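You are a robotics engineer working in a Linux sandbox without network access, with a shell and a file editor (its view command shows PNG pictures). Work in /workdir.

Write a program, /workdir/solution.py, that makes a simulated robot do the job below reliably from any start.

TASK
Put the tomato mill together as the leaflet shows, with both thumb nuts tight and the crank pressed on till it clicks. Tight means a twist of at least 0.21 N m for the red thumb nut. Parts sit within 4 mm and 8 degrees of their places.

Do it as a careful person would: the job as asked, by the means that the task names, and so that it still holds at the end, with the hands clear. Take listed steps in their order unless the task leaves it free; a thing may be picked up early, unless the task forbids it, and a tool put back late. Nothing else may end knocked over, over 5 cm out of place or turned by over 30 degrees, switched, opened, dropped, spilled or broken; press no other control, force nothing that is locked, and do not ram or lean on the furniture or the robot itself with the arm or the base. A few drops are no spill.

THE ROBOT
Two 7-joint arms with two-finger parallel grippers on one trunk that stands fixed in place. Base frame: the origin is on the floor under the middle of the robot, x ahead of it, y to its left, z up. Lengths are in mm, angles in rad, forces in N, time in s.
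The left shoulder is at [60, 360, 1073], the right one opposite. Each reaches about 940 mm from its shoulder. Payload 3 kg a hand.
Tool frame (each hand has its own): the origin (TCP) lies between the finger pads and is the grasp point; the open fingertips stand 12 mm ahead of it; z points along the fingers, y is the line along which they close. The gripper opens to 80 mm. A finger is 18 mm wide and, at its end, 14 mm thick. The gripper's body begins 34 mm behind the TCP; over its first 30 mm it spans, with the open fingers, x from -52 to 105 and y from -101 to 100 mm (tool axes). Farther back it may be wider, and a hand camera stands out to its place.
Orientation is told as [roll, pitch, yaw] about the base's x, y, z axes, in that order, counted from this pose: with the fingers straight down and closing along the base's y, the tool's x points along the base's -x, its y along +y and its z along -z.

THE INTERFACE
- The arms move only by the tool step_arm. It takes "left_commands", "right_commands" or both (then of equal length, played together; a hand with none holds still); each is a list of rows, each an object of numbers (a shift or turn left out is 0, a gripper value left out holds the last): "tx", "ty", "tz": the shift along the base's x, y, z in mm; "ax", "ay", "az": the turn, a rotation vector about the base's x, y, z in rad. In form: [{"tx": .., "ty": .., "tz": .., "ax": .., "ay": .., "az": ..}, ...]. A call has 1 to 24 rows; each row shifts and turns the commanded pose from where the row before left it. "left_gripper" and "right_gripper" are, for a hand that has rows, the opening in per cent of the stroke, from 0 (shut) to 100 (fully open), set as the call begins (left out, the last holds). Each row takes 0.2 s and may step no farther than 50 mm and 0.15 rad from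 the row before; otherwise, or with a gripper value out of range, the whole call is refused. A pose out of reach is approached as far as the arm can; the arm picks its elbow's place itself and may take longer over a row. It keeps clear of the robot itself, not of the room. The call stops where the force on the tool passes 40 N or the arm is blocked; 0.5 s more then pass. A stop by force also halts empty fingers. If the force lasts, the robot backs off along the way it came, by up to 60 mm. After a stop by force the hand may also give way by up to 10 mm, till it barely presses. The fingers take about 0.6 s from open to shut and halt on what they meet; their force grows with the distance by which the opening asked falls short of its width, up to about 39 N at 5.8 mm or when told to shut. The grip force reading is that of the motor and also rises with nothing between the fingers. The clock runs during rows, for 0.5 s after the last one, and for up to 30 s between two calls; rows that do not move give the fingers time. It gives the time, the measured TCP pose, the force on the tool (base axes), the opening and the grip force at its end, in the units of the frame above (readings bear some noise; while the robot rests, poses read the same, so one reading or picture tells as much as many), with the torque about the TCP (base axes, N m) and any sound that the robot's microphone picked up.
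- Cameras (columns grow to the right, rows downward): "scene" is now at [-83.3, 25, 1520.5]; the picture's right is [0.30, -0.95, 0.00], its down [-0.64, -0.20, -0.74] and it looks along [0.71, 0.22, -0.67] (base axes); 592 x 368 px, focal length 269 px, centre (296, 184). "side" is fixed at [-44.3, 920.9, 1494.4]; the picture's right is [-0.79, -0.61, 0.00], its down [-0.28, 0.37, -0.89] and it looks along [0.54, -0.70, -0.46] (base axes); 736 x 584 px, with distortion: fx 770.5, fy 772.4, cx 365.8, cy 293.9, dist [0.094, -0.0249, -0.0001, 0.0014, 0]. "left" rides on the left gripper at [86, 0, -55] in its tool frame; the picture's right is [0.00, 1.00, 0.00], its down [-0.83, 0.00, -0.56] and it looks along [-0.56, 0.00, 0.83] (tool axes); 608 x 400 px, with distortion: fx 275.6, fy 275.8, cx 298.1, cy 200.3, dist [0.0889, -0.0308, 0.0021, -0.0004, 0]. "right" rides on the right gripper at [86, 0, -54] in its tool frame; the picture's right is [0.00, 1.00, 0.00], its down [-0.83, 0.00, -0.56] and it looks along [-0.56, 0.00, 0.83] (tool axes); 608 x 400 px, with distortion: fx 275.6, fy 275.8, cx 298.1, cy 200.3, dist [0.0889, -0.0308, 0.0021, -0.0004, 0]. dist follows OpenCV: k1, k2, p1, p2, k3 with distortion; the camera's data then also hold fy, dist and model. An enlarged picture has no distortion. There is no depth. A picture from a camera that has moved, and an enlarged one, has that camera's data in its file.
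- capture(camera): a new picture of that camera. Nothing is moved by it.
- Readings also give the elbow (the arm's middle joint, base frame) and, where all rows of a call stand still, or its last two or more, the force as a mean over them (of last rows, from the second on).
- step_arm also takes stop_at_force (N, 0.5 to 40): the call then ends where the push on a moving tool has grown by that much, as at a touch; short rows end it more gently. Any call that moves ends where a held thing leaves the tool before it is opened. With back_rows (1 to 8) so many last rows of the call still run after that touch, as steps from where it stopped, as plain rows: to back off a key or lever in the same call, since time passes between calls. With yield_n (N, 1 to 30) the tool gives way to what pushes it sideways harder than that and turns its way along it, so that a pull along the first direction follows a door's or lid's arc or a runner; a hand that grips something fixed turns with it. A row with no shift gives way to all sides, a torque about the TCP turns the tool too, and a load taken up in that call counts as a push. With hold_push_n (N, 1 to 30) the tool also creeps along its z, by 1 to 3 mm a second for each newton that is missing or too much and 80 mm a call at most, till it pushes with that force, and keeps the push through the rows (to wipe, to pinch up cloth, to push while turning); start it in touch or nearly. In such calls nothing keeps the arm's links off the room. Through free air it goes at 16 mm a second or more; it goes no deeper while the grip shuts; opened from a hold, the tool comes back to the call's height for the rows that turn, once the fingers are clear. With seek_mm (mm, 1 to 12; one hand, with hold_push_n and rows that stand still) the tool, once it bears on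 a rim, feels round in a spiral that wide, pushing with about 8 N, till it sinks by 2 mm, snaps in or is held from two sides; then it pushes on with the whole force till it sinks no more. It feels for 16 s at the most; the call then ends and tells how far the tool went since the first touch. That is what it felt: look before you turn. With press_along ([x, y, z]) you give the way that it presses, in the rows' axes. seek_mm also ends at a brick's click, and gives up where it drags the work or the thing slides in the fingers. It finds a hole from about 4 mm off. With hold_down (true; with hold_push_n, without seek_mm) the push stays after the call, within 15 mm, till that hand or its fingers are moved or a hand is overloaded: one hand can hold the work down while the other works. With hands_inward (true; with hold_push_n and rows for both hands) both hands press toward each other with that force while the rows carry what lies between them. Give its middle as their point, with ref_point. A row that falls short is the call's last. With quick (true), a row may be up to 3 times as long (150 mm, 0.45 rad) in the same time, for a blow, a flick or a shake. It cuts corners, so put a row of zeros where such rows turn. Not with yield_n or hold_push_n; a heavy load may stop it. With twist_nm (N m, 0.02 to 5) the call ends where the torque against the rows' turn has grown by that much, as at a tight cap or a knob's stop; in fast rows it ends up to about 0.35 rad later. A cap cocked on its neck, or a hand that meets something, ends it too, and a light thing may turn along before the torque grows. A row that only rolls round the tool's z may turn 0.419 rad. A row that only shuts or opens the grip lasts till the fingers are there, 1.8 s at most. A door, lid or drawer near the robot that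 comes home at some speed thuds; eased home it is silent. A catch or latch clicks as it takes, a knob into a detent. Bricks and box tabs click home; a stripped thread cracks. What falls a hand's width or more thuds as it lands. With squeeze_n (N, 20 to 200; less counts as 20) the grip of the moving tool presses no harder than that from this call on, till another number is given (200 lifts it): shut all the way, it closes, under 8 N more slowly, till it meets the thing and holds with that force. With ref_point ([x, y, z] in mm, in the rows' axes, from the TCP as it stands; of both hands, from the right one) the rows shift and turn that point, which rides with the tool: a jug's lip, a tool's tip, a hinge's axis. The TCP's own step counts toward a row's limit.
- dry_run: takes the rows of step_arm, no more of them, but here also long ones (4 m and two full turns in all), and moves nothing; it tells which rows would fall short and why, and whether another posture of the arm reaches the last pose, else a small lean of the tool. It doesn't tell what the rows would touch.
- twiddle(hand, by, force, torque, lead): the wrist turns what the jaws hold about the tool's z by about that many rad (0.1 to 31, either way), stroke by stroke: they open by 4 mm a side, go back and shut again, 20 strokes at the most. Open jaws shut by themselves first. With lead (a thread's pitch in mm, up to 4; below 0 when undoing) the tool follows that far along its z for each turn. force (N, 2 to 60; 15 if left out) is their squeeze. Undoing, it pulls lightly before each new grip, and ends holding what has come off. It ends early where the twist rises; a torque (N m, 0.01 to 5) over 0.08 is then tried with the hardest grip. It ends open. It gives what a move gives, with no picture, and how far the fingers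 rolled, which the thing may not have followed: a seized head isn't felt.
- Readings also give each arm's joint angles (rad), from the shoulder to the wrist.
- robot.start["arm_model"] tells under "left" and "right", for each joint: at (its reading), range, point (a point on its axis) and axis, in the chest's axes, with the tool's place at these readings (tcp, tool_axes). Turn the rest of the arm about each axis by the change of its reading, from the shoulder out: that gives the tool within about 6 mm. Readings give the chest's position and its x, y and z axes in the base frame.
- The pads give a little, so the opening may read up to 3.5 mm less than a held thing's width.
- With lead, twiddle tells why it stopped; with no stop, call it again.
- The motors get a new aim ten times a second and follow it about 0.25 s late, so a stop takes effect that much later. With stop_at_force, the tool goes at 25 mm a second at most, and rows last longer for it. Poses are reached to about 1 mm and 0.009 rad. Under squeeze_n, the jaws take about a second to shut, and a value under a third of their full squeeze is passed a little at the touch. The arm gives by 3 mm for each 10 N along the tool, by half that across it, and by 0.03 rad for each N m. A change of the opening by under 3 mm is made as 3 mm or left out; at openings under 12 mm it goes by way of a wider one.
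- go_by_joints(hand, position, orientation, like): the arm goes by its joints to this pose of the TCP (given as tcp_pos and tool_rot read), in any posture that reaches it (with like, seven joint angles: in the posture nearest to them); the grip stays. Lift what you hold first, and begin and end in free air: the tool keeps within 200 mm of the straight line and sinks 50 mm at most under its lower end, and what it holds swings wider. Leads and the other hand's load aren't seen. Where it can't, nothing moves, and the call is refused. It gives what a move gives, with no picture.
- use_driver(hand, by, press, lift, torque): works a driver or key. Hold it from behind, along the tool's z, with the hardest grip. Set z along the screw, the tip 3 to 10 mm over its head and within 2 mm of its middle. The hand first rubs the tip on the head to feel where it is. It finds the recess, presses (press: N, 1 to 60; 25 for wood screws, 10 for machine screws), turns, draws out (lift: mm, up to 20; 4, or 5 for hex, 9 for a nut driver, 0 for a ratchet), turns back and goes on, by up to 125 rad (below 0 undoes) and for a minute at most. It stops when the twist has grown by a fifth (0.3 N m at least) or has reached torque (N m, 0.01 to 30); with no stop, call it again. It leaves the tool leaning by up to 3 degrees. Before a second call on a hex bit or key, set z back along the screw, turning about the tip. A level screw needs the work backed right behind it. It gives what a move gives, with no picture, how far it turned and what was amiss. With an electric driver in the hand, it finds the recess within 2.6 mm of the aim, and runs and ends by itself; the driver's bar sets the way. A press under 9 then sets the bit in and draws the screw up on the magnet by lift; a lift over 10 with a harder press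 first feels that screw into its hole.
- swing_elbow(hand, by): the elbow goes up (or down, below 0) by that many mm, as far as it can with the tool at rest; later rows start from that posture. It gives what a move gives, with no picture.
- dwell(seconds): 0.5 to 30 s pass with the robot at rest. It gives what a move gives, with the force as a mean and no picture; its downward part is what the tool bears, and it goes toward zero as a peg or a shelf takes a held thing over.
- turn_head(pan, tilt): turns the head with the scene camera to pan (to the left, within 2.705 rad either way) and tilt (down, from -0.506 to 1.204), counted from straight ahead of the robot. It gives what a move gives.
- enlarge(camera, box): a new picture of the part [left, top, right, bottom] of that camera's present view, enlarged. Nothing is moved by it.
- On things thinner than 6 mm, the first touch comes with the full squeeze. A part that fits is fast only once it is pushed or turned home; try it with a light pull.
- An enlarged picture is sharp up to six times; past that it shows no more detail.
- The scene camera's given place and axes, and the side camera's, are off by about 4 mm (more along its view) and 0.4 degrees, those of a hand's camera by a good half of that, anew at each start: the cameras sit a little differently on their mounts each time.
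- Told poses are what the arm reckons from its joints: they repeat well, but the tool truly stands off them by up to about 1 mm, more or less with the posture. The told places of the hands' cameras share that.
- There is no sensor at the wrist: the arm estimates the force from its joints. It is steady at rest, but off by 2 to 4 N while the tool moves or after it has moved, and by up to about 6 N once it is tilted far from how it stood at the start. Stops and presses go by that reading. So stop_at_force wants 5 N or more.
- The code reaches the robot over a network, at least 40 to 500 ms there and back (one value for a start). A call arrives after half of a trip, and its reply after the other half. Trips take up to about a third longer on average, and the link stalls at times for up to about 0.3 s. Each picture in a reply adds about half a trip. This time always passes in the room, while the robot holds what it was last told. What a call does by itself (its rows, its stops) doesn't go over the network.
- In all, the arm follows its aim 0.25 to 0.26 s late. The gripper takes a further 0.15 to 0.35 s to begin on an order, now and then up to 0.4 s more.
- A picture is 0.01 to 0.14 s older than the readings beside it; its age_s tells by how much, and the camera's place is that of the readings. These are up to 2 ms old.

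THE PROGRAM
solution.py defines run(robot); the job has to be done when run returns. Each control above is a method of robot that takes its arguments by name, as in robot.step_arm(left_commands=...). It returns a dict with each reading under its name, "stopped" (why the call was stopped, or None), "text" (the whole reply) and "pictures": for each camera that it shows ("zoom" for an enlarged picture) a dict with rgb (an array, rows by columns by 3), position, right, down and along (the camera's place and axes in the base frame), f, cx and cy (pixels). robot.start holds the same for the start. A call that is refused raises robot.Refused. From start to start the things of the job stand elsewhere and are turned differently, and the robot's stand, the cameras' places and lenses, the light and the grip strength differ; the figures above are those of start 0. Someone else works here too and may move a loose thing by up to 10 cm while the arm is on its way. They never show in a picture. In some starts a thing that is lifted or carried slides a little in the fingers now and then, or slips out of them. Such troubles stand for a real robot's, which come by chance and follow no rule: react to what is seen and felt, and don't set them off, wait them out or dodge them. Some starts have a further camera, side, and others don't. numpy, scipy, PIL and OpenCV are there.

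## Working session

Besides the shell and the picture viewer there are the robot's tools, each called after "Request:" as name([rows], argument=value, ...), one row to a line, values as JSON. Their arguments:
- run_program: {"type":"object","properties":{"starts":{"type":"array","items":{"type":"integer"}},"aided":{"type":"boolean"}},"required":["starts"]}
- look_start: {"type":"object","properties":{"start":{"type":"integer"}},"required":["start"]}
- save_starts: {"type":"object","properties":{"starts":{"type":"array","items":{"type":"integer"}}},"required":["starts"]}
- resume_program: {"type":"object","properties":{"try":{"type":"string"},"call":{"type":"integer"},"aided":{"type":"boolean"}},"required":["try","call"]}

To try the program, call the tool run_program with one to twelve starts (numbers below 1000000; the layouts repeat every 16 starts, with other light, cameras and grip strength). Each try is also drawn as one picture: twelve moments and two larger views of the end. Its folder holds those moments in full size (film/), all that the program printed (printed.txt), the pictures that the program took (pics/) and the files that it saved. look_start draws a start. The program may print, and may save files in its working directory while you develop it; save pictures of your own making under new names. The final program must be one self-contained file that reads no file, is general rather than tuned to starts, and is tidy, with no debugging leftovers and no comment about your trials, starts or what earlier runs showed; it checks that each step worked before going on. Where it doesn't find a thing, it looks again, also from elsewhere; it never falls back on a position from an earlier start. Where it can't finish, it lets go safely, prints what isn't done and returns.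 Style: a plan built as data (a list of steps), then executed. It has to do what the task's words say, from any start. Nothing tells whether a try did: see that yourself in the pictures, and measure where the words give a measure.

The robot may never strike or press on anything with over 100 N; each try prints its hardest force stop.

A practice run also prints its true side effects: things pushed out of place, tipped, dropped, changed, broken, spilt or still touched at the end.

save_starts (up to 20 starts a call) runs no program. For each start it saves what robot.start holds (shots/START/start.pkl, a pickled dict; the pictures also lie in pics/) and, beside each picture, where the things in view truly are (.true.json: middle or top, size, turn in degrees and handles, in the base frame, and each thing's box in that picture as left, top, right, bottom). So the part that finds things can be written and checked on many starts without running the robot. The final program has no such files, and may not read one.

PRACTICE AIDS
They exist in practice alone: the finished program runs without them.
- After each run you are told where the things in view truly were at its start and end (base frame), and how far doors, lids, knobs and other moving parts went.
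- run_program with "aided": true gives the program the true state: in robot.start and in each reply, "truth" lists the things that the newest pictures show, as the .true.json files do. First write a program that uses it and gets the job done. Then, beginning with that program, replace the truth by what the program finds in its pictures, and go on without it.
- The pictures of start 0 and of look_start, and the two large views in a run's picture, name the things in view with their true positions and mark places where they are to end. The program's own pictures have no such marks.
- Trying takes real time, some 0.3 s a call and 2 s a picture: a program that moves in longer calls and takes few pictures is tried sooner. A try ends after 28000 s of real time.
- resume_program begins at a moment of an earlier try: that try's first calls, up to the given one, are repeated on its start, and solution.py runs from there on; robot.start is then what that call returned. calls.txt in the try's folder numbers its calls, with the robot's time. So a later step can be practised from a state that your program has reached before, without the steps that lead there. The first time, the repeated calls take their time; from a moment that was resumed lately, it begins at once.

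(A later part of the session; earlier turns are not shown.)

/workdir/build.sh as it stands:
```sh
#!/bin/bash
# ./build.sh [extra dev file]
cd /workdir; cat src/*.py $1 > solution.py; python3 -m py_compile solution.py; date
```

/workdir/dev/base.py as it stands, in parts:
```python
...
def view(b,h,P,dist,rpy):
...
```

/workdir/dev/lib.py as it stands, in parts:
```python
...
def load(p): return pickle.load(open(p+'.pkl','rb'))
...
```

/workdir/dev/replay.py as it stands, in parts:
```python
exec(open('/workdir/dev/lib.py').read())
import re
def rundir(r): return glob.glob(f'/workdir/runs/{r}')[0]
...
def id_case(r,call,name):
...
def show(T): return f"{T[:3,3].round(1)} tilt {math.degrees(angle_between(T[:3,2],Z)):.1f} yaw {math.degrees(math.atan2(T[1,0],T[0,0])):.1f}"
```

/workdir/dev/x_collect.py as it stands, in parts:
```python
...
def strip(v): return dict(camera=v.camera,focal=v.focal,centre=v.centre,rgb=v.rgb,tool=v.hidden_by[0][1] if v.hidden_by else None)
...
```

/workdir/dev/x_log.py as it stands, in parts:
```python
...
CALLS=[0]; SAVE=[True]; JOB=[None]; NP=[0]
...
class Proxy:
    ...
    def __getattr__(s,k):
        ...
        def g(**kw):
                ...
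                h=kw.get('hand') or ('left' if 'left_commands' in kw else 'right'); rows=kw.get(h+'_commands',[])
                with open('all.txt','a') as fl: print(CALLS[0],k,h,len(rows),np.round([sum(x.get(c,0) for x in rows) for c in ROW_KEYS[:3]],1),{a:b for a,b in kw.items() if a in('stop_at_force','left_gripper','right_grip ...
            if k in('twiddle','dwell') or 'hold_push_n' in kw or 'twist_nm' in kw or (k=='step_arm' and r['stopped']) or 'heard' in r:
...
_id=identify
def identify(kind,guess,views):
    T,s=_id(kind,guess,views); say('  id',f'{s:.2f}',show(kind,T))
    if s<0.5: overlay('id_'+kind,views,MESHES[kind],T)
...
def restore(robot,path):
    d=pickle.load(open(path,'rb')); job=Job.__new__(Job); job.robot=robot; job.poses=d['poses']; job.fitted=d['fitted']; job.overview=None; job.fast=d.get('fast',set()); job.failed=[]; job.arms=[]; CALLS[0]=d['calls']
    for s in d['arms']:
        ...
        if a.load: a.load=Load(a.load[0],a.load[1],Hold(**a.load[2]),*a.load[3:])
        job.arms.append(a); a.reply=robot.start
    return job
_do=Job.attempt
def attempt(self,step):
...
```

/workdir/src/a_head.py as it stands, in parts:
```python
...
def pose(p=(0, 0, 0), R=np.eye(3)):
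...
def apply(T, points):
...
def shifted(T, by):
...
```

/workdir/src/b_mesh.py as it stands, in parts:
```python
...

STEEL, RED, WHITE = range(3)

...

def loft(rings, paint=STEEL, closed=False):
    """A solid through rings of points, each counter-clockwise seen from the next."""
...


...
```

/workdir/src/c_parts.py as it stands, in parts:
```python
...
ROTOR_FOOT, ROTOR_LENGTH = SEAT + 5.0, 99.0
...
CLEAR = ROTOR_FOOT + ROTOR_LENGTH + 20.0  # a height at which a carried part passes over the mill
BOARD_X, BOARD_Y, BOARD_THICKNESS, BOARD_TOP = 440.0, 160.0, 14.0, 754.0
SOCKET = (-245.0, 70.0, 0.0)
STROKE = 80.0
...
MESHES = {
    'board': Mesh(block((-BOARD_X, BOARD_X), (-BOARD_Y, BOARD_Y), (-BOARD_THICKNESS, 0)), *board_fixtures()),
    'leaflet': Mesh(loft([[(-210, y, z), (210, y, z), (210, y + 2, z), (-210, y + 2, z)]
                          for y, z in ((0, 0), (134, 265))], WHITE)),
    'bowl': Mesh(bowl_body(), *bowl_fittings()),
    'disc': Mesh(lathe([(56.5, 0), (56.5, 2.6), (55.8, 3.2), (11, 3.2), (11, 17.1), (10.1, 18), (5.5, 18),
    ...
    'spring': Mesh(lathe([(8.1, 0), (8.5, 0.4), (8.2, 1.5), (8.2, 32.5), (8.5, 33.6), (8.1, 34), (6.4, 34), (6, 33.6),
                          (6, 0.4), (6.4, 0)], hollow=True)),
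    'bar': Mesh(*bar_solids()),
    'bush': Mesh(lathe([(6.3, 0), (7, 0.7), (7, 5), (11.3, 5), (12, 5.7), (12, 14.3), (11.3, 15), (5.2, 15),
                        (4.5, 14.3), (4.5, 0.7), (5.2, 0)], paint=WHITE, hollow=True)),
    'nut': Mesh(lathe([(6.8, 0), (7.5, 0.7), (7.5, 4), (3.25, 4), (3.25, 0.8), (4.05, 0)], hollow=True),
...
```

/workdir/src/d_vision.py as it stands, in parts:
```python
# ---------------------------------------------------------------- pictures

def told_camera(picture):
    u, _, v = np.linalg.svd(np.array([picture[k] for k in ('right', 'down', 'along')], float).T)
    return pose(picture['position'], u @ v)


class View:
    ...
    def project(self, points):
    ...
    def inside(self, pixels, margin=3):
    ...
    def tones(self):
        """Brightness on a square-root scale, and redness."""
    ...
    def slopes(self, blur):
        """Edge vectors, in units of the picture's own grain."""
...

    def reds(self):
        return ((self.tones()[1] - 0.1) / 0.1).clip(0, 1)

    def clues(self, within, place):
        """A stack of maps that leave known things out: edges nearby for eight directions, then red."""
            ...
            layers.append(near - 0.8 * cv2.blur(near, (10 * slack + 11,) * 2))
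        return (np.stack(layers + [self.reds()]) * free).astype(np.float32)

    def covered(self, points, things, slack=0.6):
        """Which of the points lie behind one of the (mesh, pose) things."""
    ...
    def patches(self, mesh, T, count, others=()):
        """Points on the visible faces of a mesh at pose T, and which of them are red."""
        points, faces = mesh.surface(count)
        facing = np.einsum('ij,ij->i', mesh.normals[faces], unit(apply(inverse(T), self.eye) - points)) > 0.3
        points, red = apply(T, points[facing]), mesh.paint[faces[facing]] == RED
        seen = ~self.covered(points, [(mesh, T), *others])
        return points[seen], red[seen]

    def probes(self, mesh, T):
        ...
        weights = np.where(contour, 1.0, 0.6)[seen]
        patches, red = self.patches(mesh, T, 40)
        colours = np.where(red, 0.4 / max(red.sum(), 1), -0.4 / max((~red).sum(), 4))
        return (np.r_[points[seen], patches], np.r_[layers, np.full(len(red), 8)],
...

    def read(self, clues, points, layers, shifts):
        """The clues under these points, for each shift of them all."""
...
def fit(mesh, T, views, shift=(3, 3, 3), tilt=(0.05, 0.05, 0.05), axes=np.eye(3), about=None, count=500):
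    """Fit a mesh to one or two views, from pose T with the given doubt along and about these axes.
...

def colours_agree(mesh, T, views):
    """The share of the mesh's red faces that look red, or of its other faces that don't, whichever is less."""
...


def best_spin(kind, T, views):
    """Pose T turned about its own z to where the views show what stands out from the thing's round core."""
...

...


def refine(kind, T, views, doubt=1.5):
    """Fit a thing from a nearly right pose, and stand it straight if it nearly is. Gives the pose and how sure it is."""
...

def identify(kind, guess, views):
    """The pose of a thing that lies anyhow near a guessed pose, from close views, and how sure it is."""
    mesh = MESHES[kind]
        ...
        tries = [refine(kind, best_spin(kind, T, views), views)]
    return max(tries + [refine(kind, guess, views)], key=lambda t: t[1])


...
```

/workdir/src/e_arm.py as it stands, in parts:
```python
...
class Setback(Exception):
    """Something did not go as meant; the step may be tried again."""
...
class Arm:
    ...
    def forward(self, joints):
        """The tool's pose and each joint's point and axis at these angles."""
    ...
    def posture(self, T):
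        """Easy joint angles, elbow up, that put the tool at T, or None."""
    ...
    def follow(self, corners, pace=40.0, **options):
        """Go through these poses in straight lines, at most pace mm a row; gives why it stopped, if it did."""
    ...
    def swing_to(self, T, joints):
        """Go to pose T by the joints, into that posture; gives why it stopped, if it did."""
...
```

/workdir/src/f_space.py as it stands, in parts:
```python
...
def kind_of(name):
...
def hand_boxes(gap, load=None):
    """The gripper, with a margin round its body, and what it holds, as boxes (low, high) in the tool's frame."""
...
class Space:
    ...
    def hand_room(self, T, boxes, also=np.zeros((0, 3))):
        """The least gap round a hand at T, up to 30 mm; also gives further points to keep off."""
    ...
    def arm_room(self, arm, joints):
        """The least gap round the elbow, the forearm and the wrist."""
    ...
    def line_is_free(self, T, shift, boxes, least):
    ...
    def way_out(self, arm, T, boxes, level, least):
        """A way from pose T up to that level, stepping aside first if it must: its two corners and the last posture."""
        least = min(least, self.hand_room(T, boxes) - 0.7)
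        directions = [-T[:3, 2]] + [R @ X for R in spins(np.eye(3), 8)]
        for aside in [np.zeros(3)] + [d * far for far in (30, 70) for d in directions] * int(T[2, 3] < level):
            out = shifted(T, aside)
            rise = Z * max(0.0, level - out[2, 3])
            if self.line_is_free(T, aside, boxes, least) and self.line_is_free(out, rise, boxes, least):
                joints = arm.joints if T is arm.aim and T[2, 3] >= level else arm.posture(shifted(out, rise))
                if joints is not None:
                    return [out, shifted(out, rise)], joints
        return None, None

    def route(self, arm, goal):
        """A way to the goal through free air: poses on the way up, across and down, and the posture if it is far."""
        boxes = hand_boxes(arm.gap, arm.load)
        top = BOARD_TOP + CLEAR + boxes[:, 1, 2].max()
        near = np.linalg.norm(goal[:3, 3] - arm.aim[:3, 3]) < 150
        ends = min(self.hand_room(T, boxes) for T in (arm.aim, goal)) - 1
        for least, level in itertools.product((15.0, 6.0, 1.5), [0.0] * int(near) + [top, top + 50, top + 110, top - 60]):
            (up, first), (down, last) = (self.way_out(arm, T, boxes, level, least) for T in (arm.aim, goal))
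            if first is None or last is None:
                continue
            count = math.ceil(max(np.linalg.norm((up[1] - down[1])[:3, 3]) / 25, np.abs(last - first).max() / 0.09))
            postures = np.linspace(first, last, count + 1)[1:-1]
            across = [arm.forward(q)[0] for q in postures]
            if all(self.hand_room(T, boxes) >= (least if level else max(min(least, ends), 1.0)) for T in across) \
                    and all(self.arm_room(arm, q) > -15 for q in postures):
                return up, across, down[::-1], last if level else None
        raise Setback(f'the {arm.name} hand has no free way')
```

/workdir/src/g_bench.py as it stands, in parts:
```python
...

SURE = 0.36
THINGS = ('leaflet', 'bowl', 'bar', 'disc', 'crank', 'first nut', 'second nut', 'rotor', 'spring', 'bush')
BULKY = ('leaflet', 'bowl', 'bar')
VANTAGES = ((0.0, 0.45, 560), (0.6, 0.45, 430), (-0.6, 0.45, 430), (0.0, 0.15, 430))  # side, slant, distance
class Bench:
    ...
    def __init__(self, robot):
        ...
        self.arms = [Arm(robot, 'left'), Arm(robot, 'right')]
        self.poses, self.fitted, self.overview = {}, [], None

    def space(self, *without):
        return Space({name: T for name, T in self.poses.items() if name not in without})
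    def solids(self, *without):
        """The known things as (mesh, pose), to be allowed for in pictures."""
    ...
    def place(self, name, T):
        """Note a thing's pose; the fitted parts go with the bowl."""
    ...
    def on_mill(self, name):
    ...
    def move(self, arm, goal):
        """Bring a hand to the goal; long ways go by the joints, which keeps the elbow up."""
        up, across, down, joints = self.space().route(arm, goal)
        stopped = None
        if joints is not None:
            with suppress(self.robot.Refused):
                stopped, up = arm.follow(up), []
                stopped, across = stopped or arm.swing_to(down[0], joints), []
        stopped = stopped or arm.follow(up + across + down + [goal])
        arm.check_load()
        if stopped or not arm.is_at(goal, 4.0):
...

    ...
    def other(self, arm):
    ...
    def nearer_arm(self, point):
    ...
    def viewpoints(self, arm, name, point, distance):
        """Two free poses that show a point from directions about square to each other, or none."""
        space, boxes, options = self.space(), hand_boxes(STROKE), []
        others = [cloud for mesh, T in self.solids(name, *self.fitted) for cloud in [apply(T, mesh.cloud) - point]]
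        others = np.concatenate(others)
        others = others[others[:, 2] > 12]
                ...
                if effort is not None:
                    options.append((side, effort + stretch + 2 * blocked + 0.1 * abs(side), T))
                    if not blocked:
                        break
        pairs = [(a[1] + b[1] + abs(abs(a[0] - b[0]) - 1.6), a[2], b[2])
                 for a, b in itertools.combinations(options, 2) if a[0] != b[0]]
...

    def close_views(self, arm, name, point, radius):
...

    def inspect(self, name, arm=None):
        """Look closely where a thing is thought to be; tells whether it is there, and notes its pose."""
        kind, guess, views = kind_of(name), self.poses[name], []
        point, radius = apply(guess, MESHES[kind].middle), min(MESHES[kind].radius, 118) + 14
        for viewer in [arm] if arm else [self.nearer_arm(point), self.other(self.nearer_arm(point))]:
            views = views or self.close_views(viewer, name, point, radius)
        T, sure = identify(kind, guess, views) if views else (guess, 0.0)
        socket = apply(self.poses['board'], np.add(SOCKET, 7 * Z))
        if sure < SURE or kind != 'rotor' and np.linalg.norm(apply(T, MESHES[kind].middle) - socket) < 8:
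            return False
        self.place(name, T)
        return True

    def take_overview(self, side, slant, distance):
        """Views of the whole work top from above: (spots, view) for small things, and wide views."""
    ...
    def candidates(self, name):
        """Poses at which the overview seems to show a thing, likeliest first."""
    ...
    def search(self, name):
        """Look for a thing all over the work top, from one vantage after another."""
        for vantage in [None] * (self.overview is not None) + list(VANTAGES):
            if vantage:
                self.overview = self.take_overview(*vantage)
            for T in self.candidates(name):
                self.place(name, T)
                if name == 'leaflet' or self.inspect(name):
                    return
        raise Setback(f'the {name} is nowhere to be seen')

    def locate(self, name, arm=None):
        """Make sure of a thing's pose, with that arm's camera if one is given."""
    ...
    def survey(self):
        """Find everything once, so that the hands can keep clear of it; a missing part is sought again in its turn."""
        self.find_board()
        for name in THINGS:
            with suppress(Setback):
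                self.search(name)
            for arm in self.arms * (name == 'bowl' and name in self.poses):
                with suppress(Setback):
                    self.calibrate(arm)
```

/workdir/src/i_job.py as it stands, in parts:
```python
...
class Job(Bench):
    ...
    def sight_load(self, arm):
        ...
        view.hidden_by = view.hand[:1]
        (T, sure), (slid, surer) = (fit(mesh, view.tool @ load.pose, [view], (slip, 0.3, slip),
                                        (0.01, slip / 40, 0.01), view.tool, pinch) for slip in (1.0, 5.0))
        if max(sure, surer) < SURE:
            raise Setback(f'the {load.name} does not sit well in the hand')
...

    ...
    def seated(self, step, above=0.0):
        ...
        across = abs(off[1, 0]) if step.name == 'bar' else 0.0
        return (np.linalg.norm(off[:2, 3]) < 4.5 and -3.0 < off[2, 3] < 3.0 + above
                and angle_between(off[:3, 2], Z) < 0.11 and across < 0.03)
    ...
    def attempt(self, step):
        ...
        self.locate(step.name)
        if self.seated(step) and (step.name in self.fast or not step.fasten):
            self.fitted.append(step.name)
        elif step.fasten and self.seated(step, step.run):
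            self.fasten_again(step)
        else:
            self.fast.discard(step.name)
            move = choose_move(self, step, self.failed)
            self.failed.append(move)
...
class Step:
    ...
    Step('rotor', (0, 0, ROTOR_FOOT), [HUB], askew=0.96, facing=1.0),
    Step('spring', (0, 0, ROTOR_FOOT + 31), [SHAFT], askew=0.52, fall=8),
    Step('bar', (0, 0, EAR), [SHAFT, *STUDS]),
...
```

View /tmp/a.png

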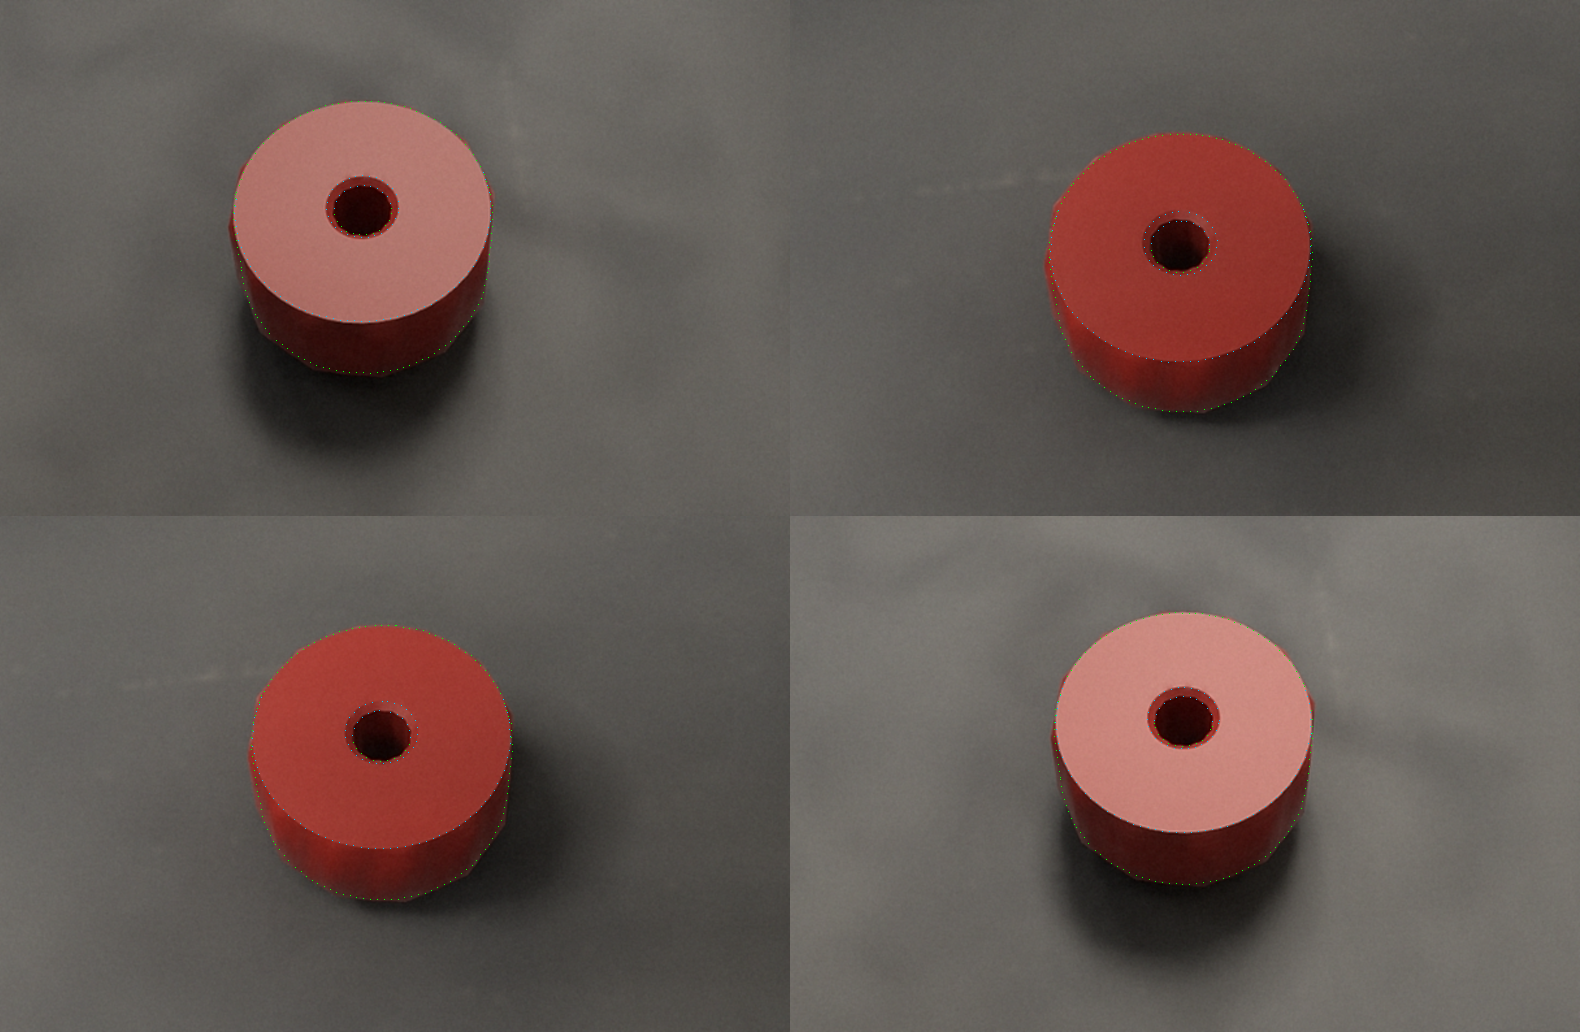

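```bash
cd /workdir && python3 - <<'EOF'
def sub(path, pairs):
    s=open(path).read()
    for a,b in pairs:
        assert s.count(a)==1,(path,a,s.count(a))
        s=s.replace(a,b)
    open(path,'w').write(s)
sub('src/b_mesh.py',[("STEEL, RED, WHITE = range(3)","PLAIN, RED, RIBBED = range(3)")])
for f in ('src/b_mesh.py','src/c_parts.py'):
    s=open(f).read().replace('paint=STEEL','paint=PLAIN').replace(", paint=WHITE","").replace(", WHITE)",")"); open(f,'w').write(s)
sub('src/c_parts.py',[("(6, 0.4), (6.4, 0)], hollow=True)),","(6, 0.4), (6.4, 0)], paint=RIBBED, hollow=True)),")])
sub('src/d_vision.py',[
("""    def reds(self):
        return ((self.tones()[1] - 0.1) / 0.1).clip(0, 1)

""","""    def looks(self, paint, scale):
        \"\"\"Where the picture shows that kind of surface, at scale pixels to the mm.\"\"\"
        redness = self.tones()[1]
        if paint == RIBBED:
            busy = np.linalg.norm(self.slopes(1.0), axis=2) > 3
            return (redness < 0.15) & (cv2.blur(busy.astype(np.float32), (round(4 * scale) + 1,) * 2) > 0.4)
        return redness > 0.08 if paint == RED else redness < 0.15

"""),
("""        return (np.stack(layers + [self.reds()]) * free).astype(np.float32)""",
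"""        layers.append(((self.tones()[1] - 0.07) / 0.1).clip(0, 1))
        return (np.stack(layers) * free).astype(np.float32)"""),
('''"""Points on the visible faces of a mesh at pose T, and which of them are red."""''','''"""Points on the visible faces of a mesh at pose T, and their paint."""'''),
("""        points, red = apply(T, points[facing]), mesh.paint[faces[facing]] == RED
        seen = ~self.covered(points, [(mesh, T), *others])
        return points[seen], red[seen]""","""        points, paints = apply(T, points[facing]), mesh.paint[faces[facing]]
        seen = ~self.covered(points, [(mesh, T), *others])
        return points[seen], paints[seen]"""),
("""        patches, red = self.patches(mesh, T, 40)
""","""        patches, paints = self.patches(mesh, T, 40)
        red = paints == RED
"""),
])
s=open('src/d_vision.py').read()
a=s.index("def colours_agree"); b=s.index("def best_spin")
s=s[:a]+'''def paint_agrees(mesh, T, views):
    """How much of a mesh looks as its paint should, from 0 to 1; as glare may spoil a view, the best one counts."""
    def agreement(view):
        points, paints = view.patches(mesh, T, 200, view.hidden_by)
        pixels, depths = view.project(points)
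        shares = [1.0]
        for paint in set(paints):
            u, v = np.rint(pixels[view.inside(pixels) & (paints == paint)]).astype(int).T
            if len(u) > 12:
                shares.append(view.looks(paint, view.focal / depths.mean())[v, u].mean() / (0.7 if paint else 0.9))
        return min(shares)

    return max(map(agreement, views))


'''+s[b:]
s=s.replace('colours_agree','paint_agrees')
open('src/d_vision.py','w').write(s)
sub('src/d_vision.py',[
('''def identify(kind, guess, views):
    """The pose of a thing that lies anyhow near a guessed pose, from close views, and how sure it is."""''',
'''def identify(kind, guess, views, trust):
    """The pose of a thing that lies anyhow near a guessed pose, from close views, and how sure it is.

    Any other pose has to be surer than the guessed one by trust."""'''),
("""    return max(tries + [refine(kind, guess, views)], key=lambda t: t[1])""",
"""    expected, best = refine(kind, guess, views), max(tries, key=lambda t: t[1])
    return best if best[1] > expected[1] + trust * (expected[1] > SURE) else expected"""),
("""# ---------------------------------------------------------------- pictures

""","""# ---------------------------------------------------------------- pictures

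SURE = 0.36  # the share of a thing's outline that the pictures have to bear out


"""),
])
sub('src/f_space.py',[
("""        for aside in [np.zeros(3)] + [d * far for far in (30, 70) for d in directions] * int(T[2, 3] < level):
            out = shifted(T, aside)
            rise = Z * max(0.0, level - out[2, 3])
            if self.line_is_free(T, aside, boxes, least) and self.line_is_free(out, rise, boxes, least):
                joints = arm.joints if T is arm.aim and T[2, 3] >= level else arm.posture(shifted(out, rise))
                if joints is not None:
                    return [out, shifted(out, rise)], joints
        return None, None
""","""        for aside in [np.zeros(3)] + [d * far for far in (30, 70) for d in directions]:
            out = shifted(T, aside)
            rise = Z * max(0.0, level - out[2, 3])
            if self.line_is_free(T, aside, boxes, least) and self.line_is_free(out, rise, boxes, least):
                joints = arm.posture(shifted(out, rise))
                if joints is not None:
                    return [out, shifted(out, rise)], joints
        return None, None
"""),
("""        least = min(least, self.hand_room(T, boxes) - 0.7)
""","""        if T[2, 3] > level - 4:
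            return [T], arm.joints if T is arm.aim else arm.posture(T)
        least = min(least, self.hand_room(T, boxes) - 0.7)
"""),
("stepping aside first if it must: its two corners and the last posture.","stepping aside first if it must: its corners and the last posture."),
])
s=open('src/f_space.py').read()
a=s.index("    def route(")
s=s[:a]+'''    def route(self, arm, goal):
        """A way to the goal through free air: poses on the way up, across and down.

        Also gives the posture to swing into, if the way across is long and has room for a move by the joints."""
        boxes = hand_boxes(arm.gap, arm.load)
        levels = BOARD_TOP + CLEAR + boxes[:, 1, 2].max() + np.array([25, 75, 135, 0, -60])
        near = np.linalg.norm(goal[:3, 3] - arm.aim[:3, 3]) < 150
        ends = min(self.hand_room(T, boxes) for T in (arm.aim, goal)) - 1
        for least, level in itertools.product((15.0, 6.0, 1.5), [0.0] * int(near) + list(levels)):
            (up, first), (down, last) = (self.way_out(arm, T, boxes, level, least) for T in (arm.aim, goal))
            if first is None or last is None:
                continue
            count = math.ceil(max(np.linalg.norm((up[-1] - down[-1])[:3, 3]) / 20, np.abs(last - first).max() / 0.09))
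            postures = np.linspace(first, last, count + 1)[1:-1]
            across = [arm.forward(q)[0] for q in postures]
            room = min((self.hand_room(T, boxes) for T in across), default=30.0)
            if room >= (least if level else max(min(least, ends), 1.0)) \\
                    and all(self.arm_room(arm, q) > -15 for q in postures):
                return up, across, down[::-1], last if count > 3 and room > 12 else None
        raise Setback(f'the {arm.name} hand has no free way')


'''
open('src/f_space.py','w').write(s)
sub('src/g_bench.py',[
("SURE = 0.36\n",""),
("""        self.poses, self.fitted, self.overview = {}, [], None
""","""        self.poses, self.fitted, self.overview = {}, [], None
        self.witness = None  # the arm that last saw the bowl; the two arms' reckonings differ a little
"""),
("""        up, across, down, joints = self.space().route(arm, goal)
        stopped = None
        if joints is not None:
            with suppress(self.robot.Refused):
                stopped, up = arm.follow(up), []
                stopped, across = stopped or arm.swing_to(down[0], joints), []
        stopped = stopped or arm.follow(up + across + down + [goal])
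""","""        space, stopped = self.space(), None
        up, across, down, joints = space.route(arm, goal)
        for _ in range(3):
            if len(up) > 1 and not stopped:
                stopped = arm.follow(up)
                up, across, down, joints = space.route(arm, goal)
        if len(up) == 1 and joints is not None and not stopped:
            with suppress(self.robot.Refused):
                stopped, up, across = arm.swing_to(down[0], joints), [], []
        stopped = stopped or arm.follow(up + across + down)
"""),
('''"""Bring a hand to the goal; long ways go by the joints, which keeps the elbow up."""''',
'''"""Bring a hand to the goal: up, then across by the joints, planned anew from the posture that it has there."""'''),
("""        space, boxes, options = self.space(), hand_boxes(STROKE), []
""","""        space, boxes, options = self.space(), hand_boxes(STROKE), []
        across = self.poses[name][:3, 1] if name == 'bar' else np.zeros(3)
"""),
("""options.append((side, effort + stretch + 2 * blocked + 0.1 * abs(side), T))""","""options.append((side, effort + stretch + 2 * blocked + 0.1 * abs(side), T, sight @ across))"""),
("""        pairs = [(a[1] + b[1] + abs(abs(a[0] - b[0]) - 1.6), a[2], b[2])""","""        pairs = [(a[1] + b[1] + abs(abs(a[0] - b[0]) - 1.6) - 2 * min(abs(a[3] - b[3]), 0.5), a[2], b[2])"""),
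("""    def inspect(self, name, arm=None):""","""    def inspect(self, name, arm=None, least=SURE, trust=0.1):"""),
("""        for viewer in [arm] if arm else [self.nearer_arm(point), self.other(self.nearer_arm(point))]:
            views = views or self.close_views(viewer, name, point, radius)
        T, sure = identify(kind, guess, views) if views else (guess, 0.0)
        socket = apply(self.poses['board'], np.add(SOCKET, 7 * Z))
        if sure < SURE or kind != 'rotor' and np.linalg.norm(apply(T, MESHES[kind].middle) - socket) < 8:
            return False
        self.place(name, T)
        return True
""","""        first = self.witness if self.witness and self.on_mill(name) else self.nearer_arm(point)
        for viewer in [arm] if arm else [first, self.other(first)]:
            views = self.close_views(viewer, name, point, radius)
            if views:
                break
        T, sure = identify(kind, guess, views, trust) if views else (guess, 0.0)
        socket = apply(self.poses['board'], np.add(SOCKET, 7 * Z))
        if sure < least or kind != 'rotor' and np.linalg.norm(apply(T, MESHES[kind].middle) - socket) < 8:
            return False
        self.place(name, T)
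        if name == 'bowl':
            self.witness = viewer
        return True
"""),
("""        kind, guess, views = kind_of(name), self.poses[name], []
""","""        kind, guess = kind_of(name), self.poses[name]
"""),
("colours_agree","paint_agrees"),
("""        \"\"\"Look for a thing all over the work top, from one vantage after another.\"\"\"
        for vantage in [None] * (self.overview is not None) + list(VANTAGES):
            if vantage:
                self.overview = self.take_overview(*vantage)
            for T in self.candidates(name):
                self.place(name, T)
                if name == 'leaflet' or self.inspect(name):
                    return
        raise""","""        \"\"\"Look for a thing all over the work top, from one vantage after another and ever less strictly.\"\"\"
        for k, vantage in enumerate(VANTAGES):
            if k or self.overview is None:
                self.overview = self.take_overview(*vantage)
            for T in self.candidates(name):
                self.place(name, T)
                if name == 'leaflet' or self.inspect(name, least=SURE + 0.05 * (len(VANTAGES) - 1 - k), trust=0.0):
                    return
                if name != 'bowl':
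                    del self.poses[name]
        raise"""),
])
sub('src/i_job.py',[
("""        (T, sure), (slid, surer) = (fit(mesh, view.tool @ load.pose, [view], (slip, 0.3, slip),
                                        (0.01, slip / 40, 0.01), view.tool, pinch) for slip in (1.0, 5.0))""",
"""        (T, sure), (slid, surer) = (fit(mesh, view.tool @ load.pose, [view], (slip, 0.3, slip),
                                        (0.01, swivel, 0.01), view.tool, pinch)
                                    for slip, swivel in ((0.8, 0.015), (5.0, 0.125)))"""),
("np.linalg.norm(off[:2, 3]) < 4.5 and","np.linalg.norm(off[:2, 3]) < 7.0 and"),
("""        if self.seated(step) and (step.name in self.fast or not step.fasten):
            self.fitted.append(step.name)
        elif step.fasten and self.seated(step, step.run):
            self.fasten_again(step)
        else:
            self.fast.discard(step.name)
""","""        if not self.on_mill(step.name):
            self.fast.discard(step.name)
        if step.name in self.fast and not self.seated(step):
            self.locate('bowl', self.other(self.witness))
            raise Setback(f'the {step.name} is fast but does not look seated')
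        if self.seated(step) and (step.name in self.fast or not step.fasten):
            self.fitted.append(step.name)
        elif step.fasten and self.seated(step, step.run):
            self.fasten_again(step)
        else:
"""),
("Step('spring', (0, 0, ROTOR_FOOT + 31)","Step('spring', (0, 0, ROTOR_FOOT + 33)"),
])
s=open('dev/x_log.py').read()
s=s.replace("def identify(kind,guess,views):\n    T,s=_id(kind,guess,views)","def identify(kind,guess,views,trust):\n    T,s=_id(kind,guess,views,trust)")
s=s.replace("'F',r[h+'_force'],'gap',r[h+'_finger_gap'],r['stopped'] and","'F',r[h+'_force'],'gap',r[h+'_finger_gap'],'elbow',r[h+'_elbow'],r['stopped'] and")
s=s.replace("job.failed=[]; job.arms=[]; CALLS","job.failed=[]; job.arms=[]; job.witness=None; CALLS").replace("        job.arms.append(a); a.reply=robot.start\n    return job","        job.arms.append(a); a.reply=robot.start\n    job.witness=job.arms[0]\n    return job")
open('dev/x_log.py','w').write(s)
s=open('dev/lib.py').read()
s=s.replace("job.failed=[]; job.arms=[]","job.failed=[]; job.arms=[]; job.witness=None")
open('dev/lib.py','w').write(s)
EOF
grep -n "WHITE\|STEEL\|reds()" src/*.py; ./build.sh dev/x_log.py
cat > /tmp/t.py <<'EOF'
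exec(open('/workdir/dev/replay.py').read())
# replay every id of run 026 that has a checkpointed guess, plus false positives
import re
for r in sys.argv[1:]:
    step=None; prev=''
    for l in open(rundir(r)+'/log.txt'):
        if ' STEP ' in l: step=l.split('STEP ')[1].strip()
        if ' id ' in l:
            c=int(l[1:].split(']')[0]); kind=l.split()[3]; old=float(l.split()[2])
            if kind not in('spring','nut','bush','crank'): continue
            if c>640: break
            p=np.array([float(x) for x in l.split('[')[2].split(']')[0].split()])
            name=step if step and kind_of(step)==kind else kind
            j,vs=id_case(r,c,name)
            near=[n for n,T in j.poses.items() if n not in j.fitted and n not in('board','bowl') and np.linalg.norm(T[:3,3]-p)<35]
            for v in vs: v.hidden_by=v.hand+j.solids(name,*near)
            g=j.poses[name] if name in j.poses and np.linalg.norm(j.poses[name][:3,3]-p)<10 else pose(p)
            T,s=identify(kind,g,vs,0); print(r[4:],c,kind,f'{old:.2f} -> {s:.2f} paint {paint_agrees(MESHES[kind],T,vs):.2f}',show(T),'d',(T[:3,3]-p).round(1))
EOF
(timeout 550 python3 -u /tmp/t.py 026_start10 > /tmp/o1.txt 2>&1 &  timeout 550 python3 -u /tmp/t.py 026_start12 026_start13 > /tmp/o2.txt 2>&1; wait); cat /tmp/o1.txt /tmp/o2.txt | cut -c1-130
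```

```text
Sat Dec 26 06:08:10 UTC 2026
start10 79 crank 0.64 -> 0.70 paint 1.00 [ 436.5 -330.3  764.8] tilt 82.5 yaw 43.2 d [ 0.1  0.1 -0. ]
start10 83 nut 0.26 -> 0.80 paint 1.00 [ 554.3 -404.6  753.8] tilt 0.0 yaw 1.5 d [ 0.  0. -0.]
start10 89 nut 0.80 -> 0.82 paint 1.00 [ 507.4 -203.8  753.9] tilt 0.0 yaw -1.6 d [-0.1  0.   0. ]
start10 95 nut 0.29 -> 0.81 paint 1.00 [ 554.2 -404.7  754. ] tilt 0.0 yaw 1.6 d [0.  0.1 0. ]
start10 104 nut 0.00 -> 0.00 paint 0.00 [636.3 130.3 747.1] tilt 10.8 yaw 6.8 d [ 4.3  1.2 -1.5]
start10 110 nut 0.00 -> 0.00 paint 0.00 [629.7 362.2 762.6] tilt 0.0 yaw -5.0 d [ 2.2  0.3 -3.5]
start10 139 nut 0.33 -> 0.82 paint 1.00 [ 554.  -404.7  754.1] tilt 0.0 yaw 158.8 d [0. 0. 0.]
start10 148 nut 0.00 -> 0.00 paint 0.00 [632.5 128.2 750.1] tilt 12.6 yaw -5.6 d [-5.5  3.2 -0.3]
start10 154 nut 0.00 -> 0.00 paint 0.00 [641.5 374.5 761.9] tilt 0.0 yaw 0.5 d [-2.1 -2.6 -3.1]
start10 183 nut 0.30 -> 0.80 paint 1.00 [ 554.1 -404.6  754.1] tilt 0.0 yaw 1.4 d [ 0.  0. -0.]
start10 192 nut 0.00 -> 0.00 paint 0.00 [634.5 129.6 750.8] tilt 0.0 yaw -1.2 d [-2.2  3.5  2.9]
start10 198 nut 0.00 -> 0.00 paint 0.00 [641.6 363.1 762.6] tilt 0.0 yaw 0.1 d [-2.   2.7 -3.1]
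start10 227 nut 0.32 -> 0.83 paint 1.00 [ 554.1 -404.6  754.2] tilt 0.0 yaw 2.3 d [ 0.  0. -0.]
start10 236 nut 0.00 -> 0.00 paint 0.00 [634.6 130.1 749.1] tilt 0.0 yaw -1.4 d [-2.   4.7  0.1]
start10 242 nut 0.00 -> 0.00 paint 0.00 [630.1 362.5 764.6] tilt 0.0 yaw -2.5 d [ 2.9  0.3 -0.7]
start10 271 nut 0.31 -> 0.81 paint 1.00 [ 554.1 -404.6  754.3] tilt 0.0 yaw 2.0 d [ 0.1  0.  -0. ]
start10 280 nut 0.00 -> 0.00 paint 0.00 [635.3 133.4 749. ] tilt 13.5 yaw 1.0 d [ 3.9  1.9 -0.6]
start10 286 nut 0.00 -> 0.00 paint 0.00 [630.8 361.  760.8] tilt 6.5 yaw -5.3 d [ 1.2 -1.1  0.5]
start10 301 spring 0.35 -> 0.20 paint 0.69 [331.1 -51.7 737.7] tilt 91.3 yaw 169.5 d [ 2.9 31.  -2.4]
start10 309 spring 0.36 -> 0.11 paint 0.39 [323.4   1.1 748.1] tilt 85.8 yaw -58.9 d [-2.3 31.6  7. ]
start10 318 bush 0.85 -> 0.85 paint 1.00 [633.5 133.  754.7] tilt 0.0 yaw 121.2 d [ 0. -0.  0.]
start10 413 spring 0.37 -> 0.13 paint 0.47 [328.7 -32.9 741.4] tilt 90.5 yaw -2.1 d [ 1.1 -0.4  8.1]
start10 425 spring 0.35 -> 0.14 paint 0.48 [332.6 -33.3 733.9] tilt 81.6 yaw 77.3 d [19.1  0.6 -1.4]
start10 455 spring 0.57 -> 0.17 paint 0.35 [319.3 189.7 768. ] tilt 88.7 yaw 11.0 d [-0.9  2.5  5.2]
start10 473 spring 0.51 -> 0.23 paint 0.47 [320.5 215.4 762.1] tilt 90.0 yaw -180.0 d [ 0.7 -0.4 -1. ]
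start10 503 spring 0.54 -> 0.18 paint 0.45 [319.6 213.2 770.6] tilt 77.7 yaw -53.1 d [0.3 0.3 0.9]
start10 520 spring 0.55 -> 0.19 paint 0.47 [319.3 210.4 771.6] tilt 89.7 yaw -170.3 d [0.2 0.4 1.5]
start10 538 spring 0.54 -> 0.18 paint 0.41 [318.3 210.3 776.4] tilt 90.6 yaw 179.6 d [-1.1  2.4  6.9]
start10 556 spring 0.37 -> 0.15 paint 0.51 [311.9 180.2 800.5] tilt 95.6 yaw 169.0 d [-22.4 -17.6  17.2]
start10 572 spring 0.35 -> 0.21 paint 0.86 [304.8 189.1 788. ] tilt 74.4 yaw 14.8 d [-26.7  -8.9  -1.3]
start10 601 spring 0.47 -> 0.15 paint 0.30 [284.  349.6 778.7] tilt 86.2 yaw 6.5 d [-34.3  16.3   1.6]
start10 617 spring 0.42 -> 0.17 paint 0.41 [269.1 352.8 784.9] tilt 91.5 yaw -105.2 d [-9.3 17.3  3.6]
start10 632 spring 0.39 -> 0.12 paint 0.28 [262.7 338.2 784.7] tilt 81.2 yaw -25.7 d [-14.9  -0.7   5.7]
start12 78 crank 0.73 -> 0.77 paint 1.00 [ 400.9 -295.4  763.6] tilt 82.2 yaw -176.5 d [0.  0.  0.1]
start12 82 nut 0.56 -> 0.81 paint 1.00 [ 504.6 -334.2  754.4] tilt 0.0 yaw 3.5 d [ 0.1  0.4 -0.1]
start12 88 nut 0.76 -> 0.78 paint 1.00 [329.7 -81.7 745.1] tilt 34.6 yaw 147.7 d [ 0. -0.  0.]
start12 103 spring 0.55 -> 0.74 paint 1.00 [527.3 431.6 754.8] tilt 0.0 yaw 0.4 d [ 0.3 -0.6  1.9]
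start12 111 bush 0.81 -> 0.82 paint 1.00 [586.5 197.7 754.3] tilt 0.0 yaw -0.1 d [ 0.  0. -0.]
start12 225 spring 0.54 -> 0.75 paint 1.00 [527.1 431.2 755.1] tilt 0.0 yaw -1.0 d [-0.1 -0.1  0.5]
start12 267 spring 0.59 -> 0.68 paint 1.00 [528.3  27.8 855.2] tilt 0.0 yaw -4.5 d [-0.3  0.1 -0.3]
start12 289 spring 0.55 -> 0.75 paint 1.00 [429.9 258.9 755. ] tilt 0.0 yaw -180.0 d [-0.8 -0.1  2.4]
start12 343 spring 0.56 -> 0.75 paint 1.00 [429.  259.6 755. ] tilt 0.0 yaw -75.3 d [-0.9 -0.   2.6]
start12 387 spring 0.55 -> 0.69 paint 1.00 [528.1  27.  855.6] tilt 0.0 yaw -2.7 d [-0.3  0.1 -0.5]
start12 409 spring 0.55 -> 0.74 paint 1.00 [429.  257.4 755. ] tilt 0.0 yaw 51.4 d [0.  0.1 0.3]
start12 452 spring 0.54 -> 0.68 paint 1.00 [527.3  28.1 855.3] tilt 0.0 yaw -4.1 d [-0.3  0.  -0.3]
start12 474 spring 0.57 -> 0.76 paint 1.00 [429.5 259.7 755.4] tilt 0.0 yaw 0.9 d [-0.9  0.   2.5]
start12 517 spring 0.58 -> 0.71 paint 1.00 [527.6  29.5 855.6] tilt 0.0 yaw -3.7 d [-0.2  0.2  0.2]
start12 582 bush 0.76 -> 0.83 paint 1.00 [586.2 197.8 754.7] tilt 0.0 yaw 1.3 d [-0.  0.  0.]
start12 633 bush 0.46 -> 0.58 paint 1.00 [528.2  28.8 890. ] tilt 0.0 yaw 0.7 d [ 0.1 -0.4 -0.1]
start12 640 nut 0.70 -> 0.80 paint 1.00 [ 504.9 -334.4  754.2] tilt 0.0 yaw 2.9 d [ 0.  0. -0.]
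start13 80 crank 0.73 -> 0.78 paint 1.00 [ 465.  -331.   763.5] tilt 81.9 yaw -54.5 d [ 0.   0.1 -0.3]
start13 86 nut 0.76 -> 0.81 paint 1.00 [ 386.8 -199.5  754.1] tilt 0.0 yaw 162.5 d [-0.  0. -0.]
start13 94 nut 0.73 -> 0.79 paint 1.00 [ 572.9 -210.3  753.8] tilt 0.0 yaw 1.4 d [ 0.  0. -0.]
start13 105 spring 0.66 -> 0.77 paint 1.00 [583.9 390.4 755.7] tilt 0.0 yaw 6.7 d [0.  0.1 0.3]
start13 111 bush 0.76 -> 0.77 paint 1.00 [343.7 165.  755.7] tilt 179.7 yaw -179.9 d [ 0. -0. -0.]
start13 205 spring 0.70 -> 0.78 paint 1.00 [583.8 390.5 755.4] tilt 0.0 yaw -5.1 d [-0.   0.1  0.4]
start13 245 spring 0.77 -> 0.76 paint 1.00 [579.1 -18.9 853.8] tilt 0.0 yaw -2.1 d [-0.1  0.   0.3]
start13 306 bush 0.62 -> 0.76 paint 1.00 [343.7 165.3 755.9] tilt 179.8 yaw -179.9 d [-0.   0.1 -0. ]
start13 325 bush 0.70 -> 0.81 paint 1.00 [478.2 222.3 767.1] tilt 90.0 yaw -29.7 d [0.1 0.  0.3]
start13 344 bush 0.86 -> 0.86 paint 1.00 [473.7 214.6 755.4] tilt 0.0 yaw -145.2 d [-0.  0.  0.]
start13 396 bush 0.77 -> 0.77 paint 1.00 [580.1 -20.3 888.5] tilt 0.0 yaw -1.8 d [-0. -0.  0.]
start13 401 nut 0.77 -> 0.78 paint 1.00 [ 386.9 -199.2  753.6] tilt 0.0 yaw 159.4 d [-0.  0.  0.]
start13 472 nut 0.84 -> 0.85 paint 1.00 [579.2  90.7 895. ] tilt 0.0 yaw 106.9 d [-0.  0. -0.]
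start13 480 nut 0.73 -> 0.79 paint 1.00 [ 573.1 -210.3  753.8] tilt 0.0 yaw 0.6 d [-0.   0.  -0.1]
start13 552 nut 0.75 -> 0.78 paint 1.00 [ 576.8 -132.7  894. ] tilt 0.0 yaw 2.9 d [ 0.  0. -0.]
start13 557 crank 0.74 -> 0.78 paint 1.00 [ 464.7 -331.4  764.1] tilt 81.6 yaw -54.2 d [-0.1 -0.1  0.2]
start13 579 crank 0.76 -> 0.76 paint 1.00 [ 488.3 -239.7  753.1] tilt 0.0 yaw -92.8 d [-0.  0.  0.]
start13 625 crank 0.59 -> 0.69 paint 1.00 [579.5 -25.6 905. ] tilt 0.0 yaw -93.8 d [ 0.  -0.1 -0.1]
```

```bash
cd /workdir && python3 - <<'EOF'
s=open('src/g_bench.py').read()
a=s.index("        self.find_board()\n        for name in THINGS")
s=s[:a]+'''        self.find_board()
        with suppress(Setback):
            self.search('leaflet')
        self.search('bowl')
        for arm in self.arms:
            with suppress(Setback):
                self.calibrate(arm)
        for name in PARTS:
            with suppress(Setback):
                self.search(name)


'''
s=s.replace("THINGS = ('leaflet', 'bowl', 'bar',","PARTS = ('bar',")
open('src/g_bench.py','w').write(s)
EOF
./build.sh dev/x_log.py; rm -rf runs/00* runs/01* runs/02[0-3]* 2>/dev/null
```

```text
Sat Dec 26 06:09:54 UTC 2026
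```

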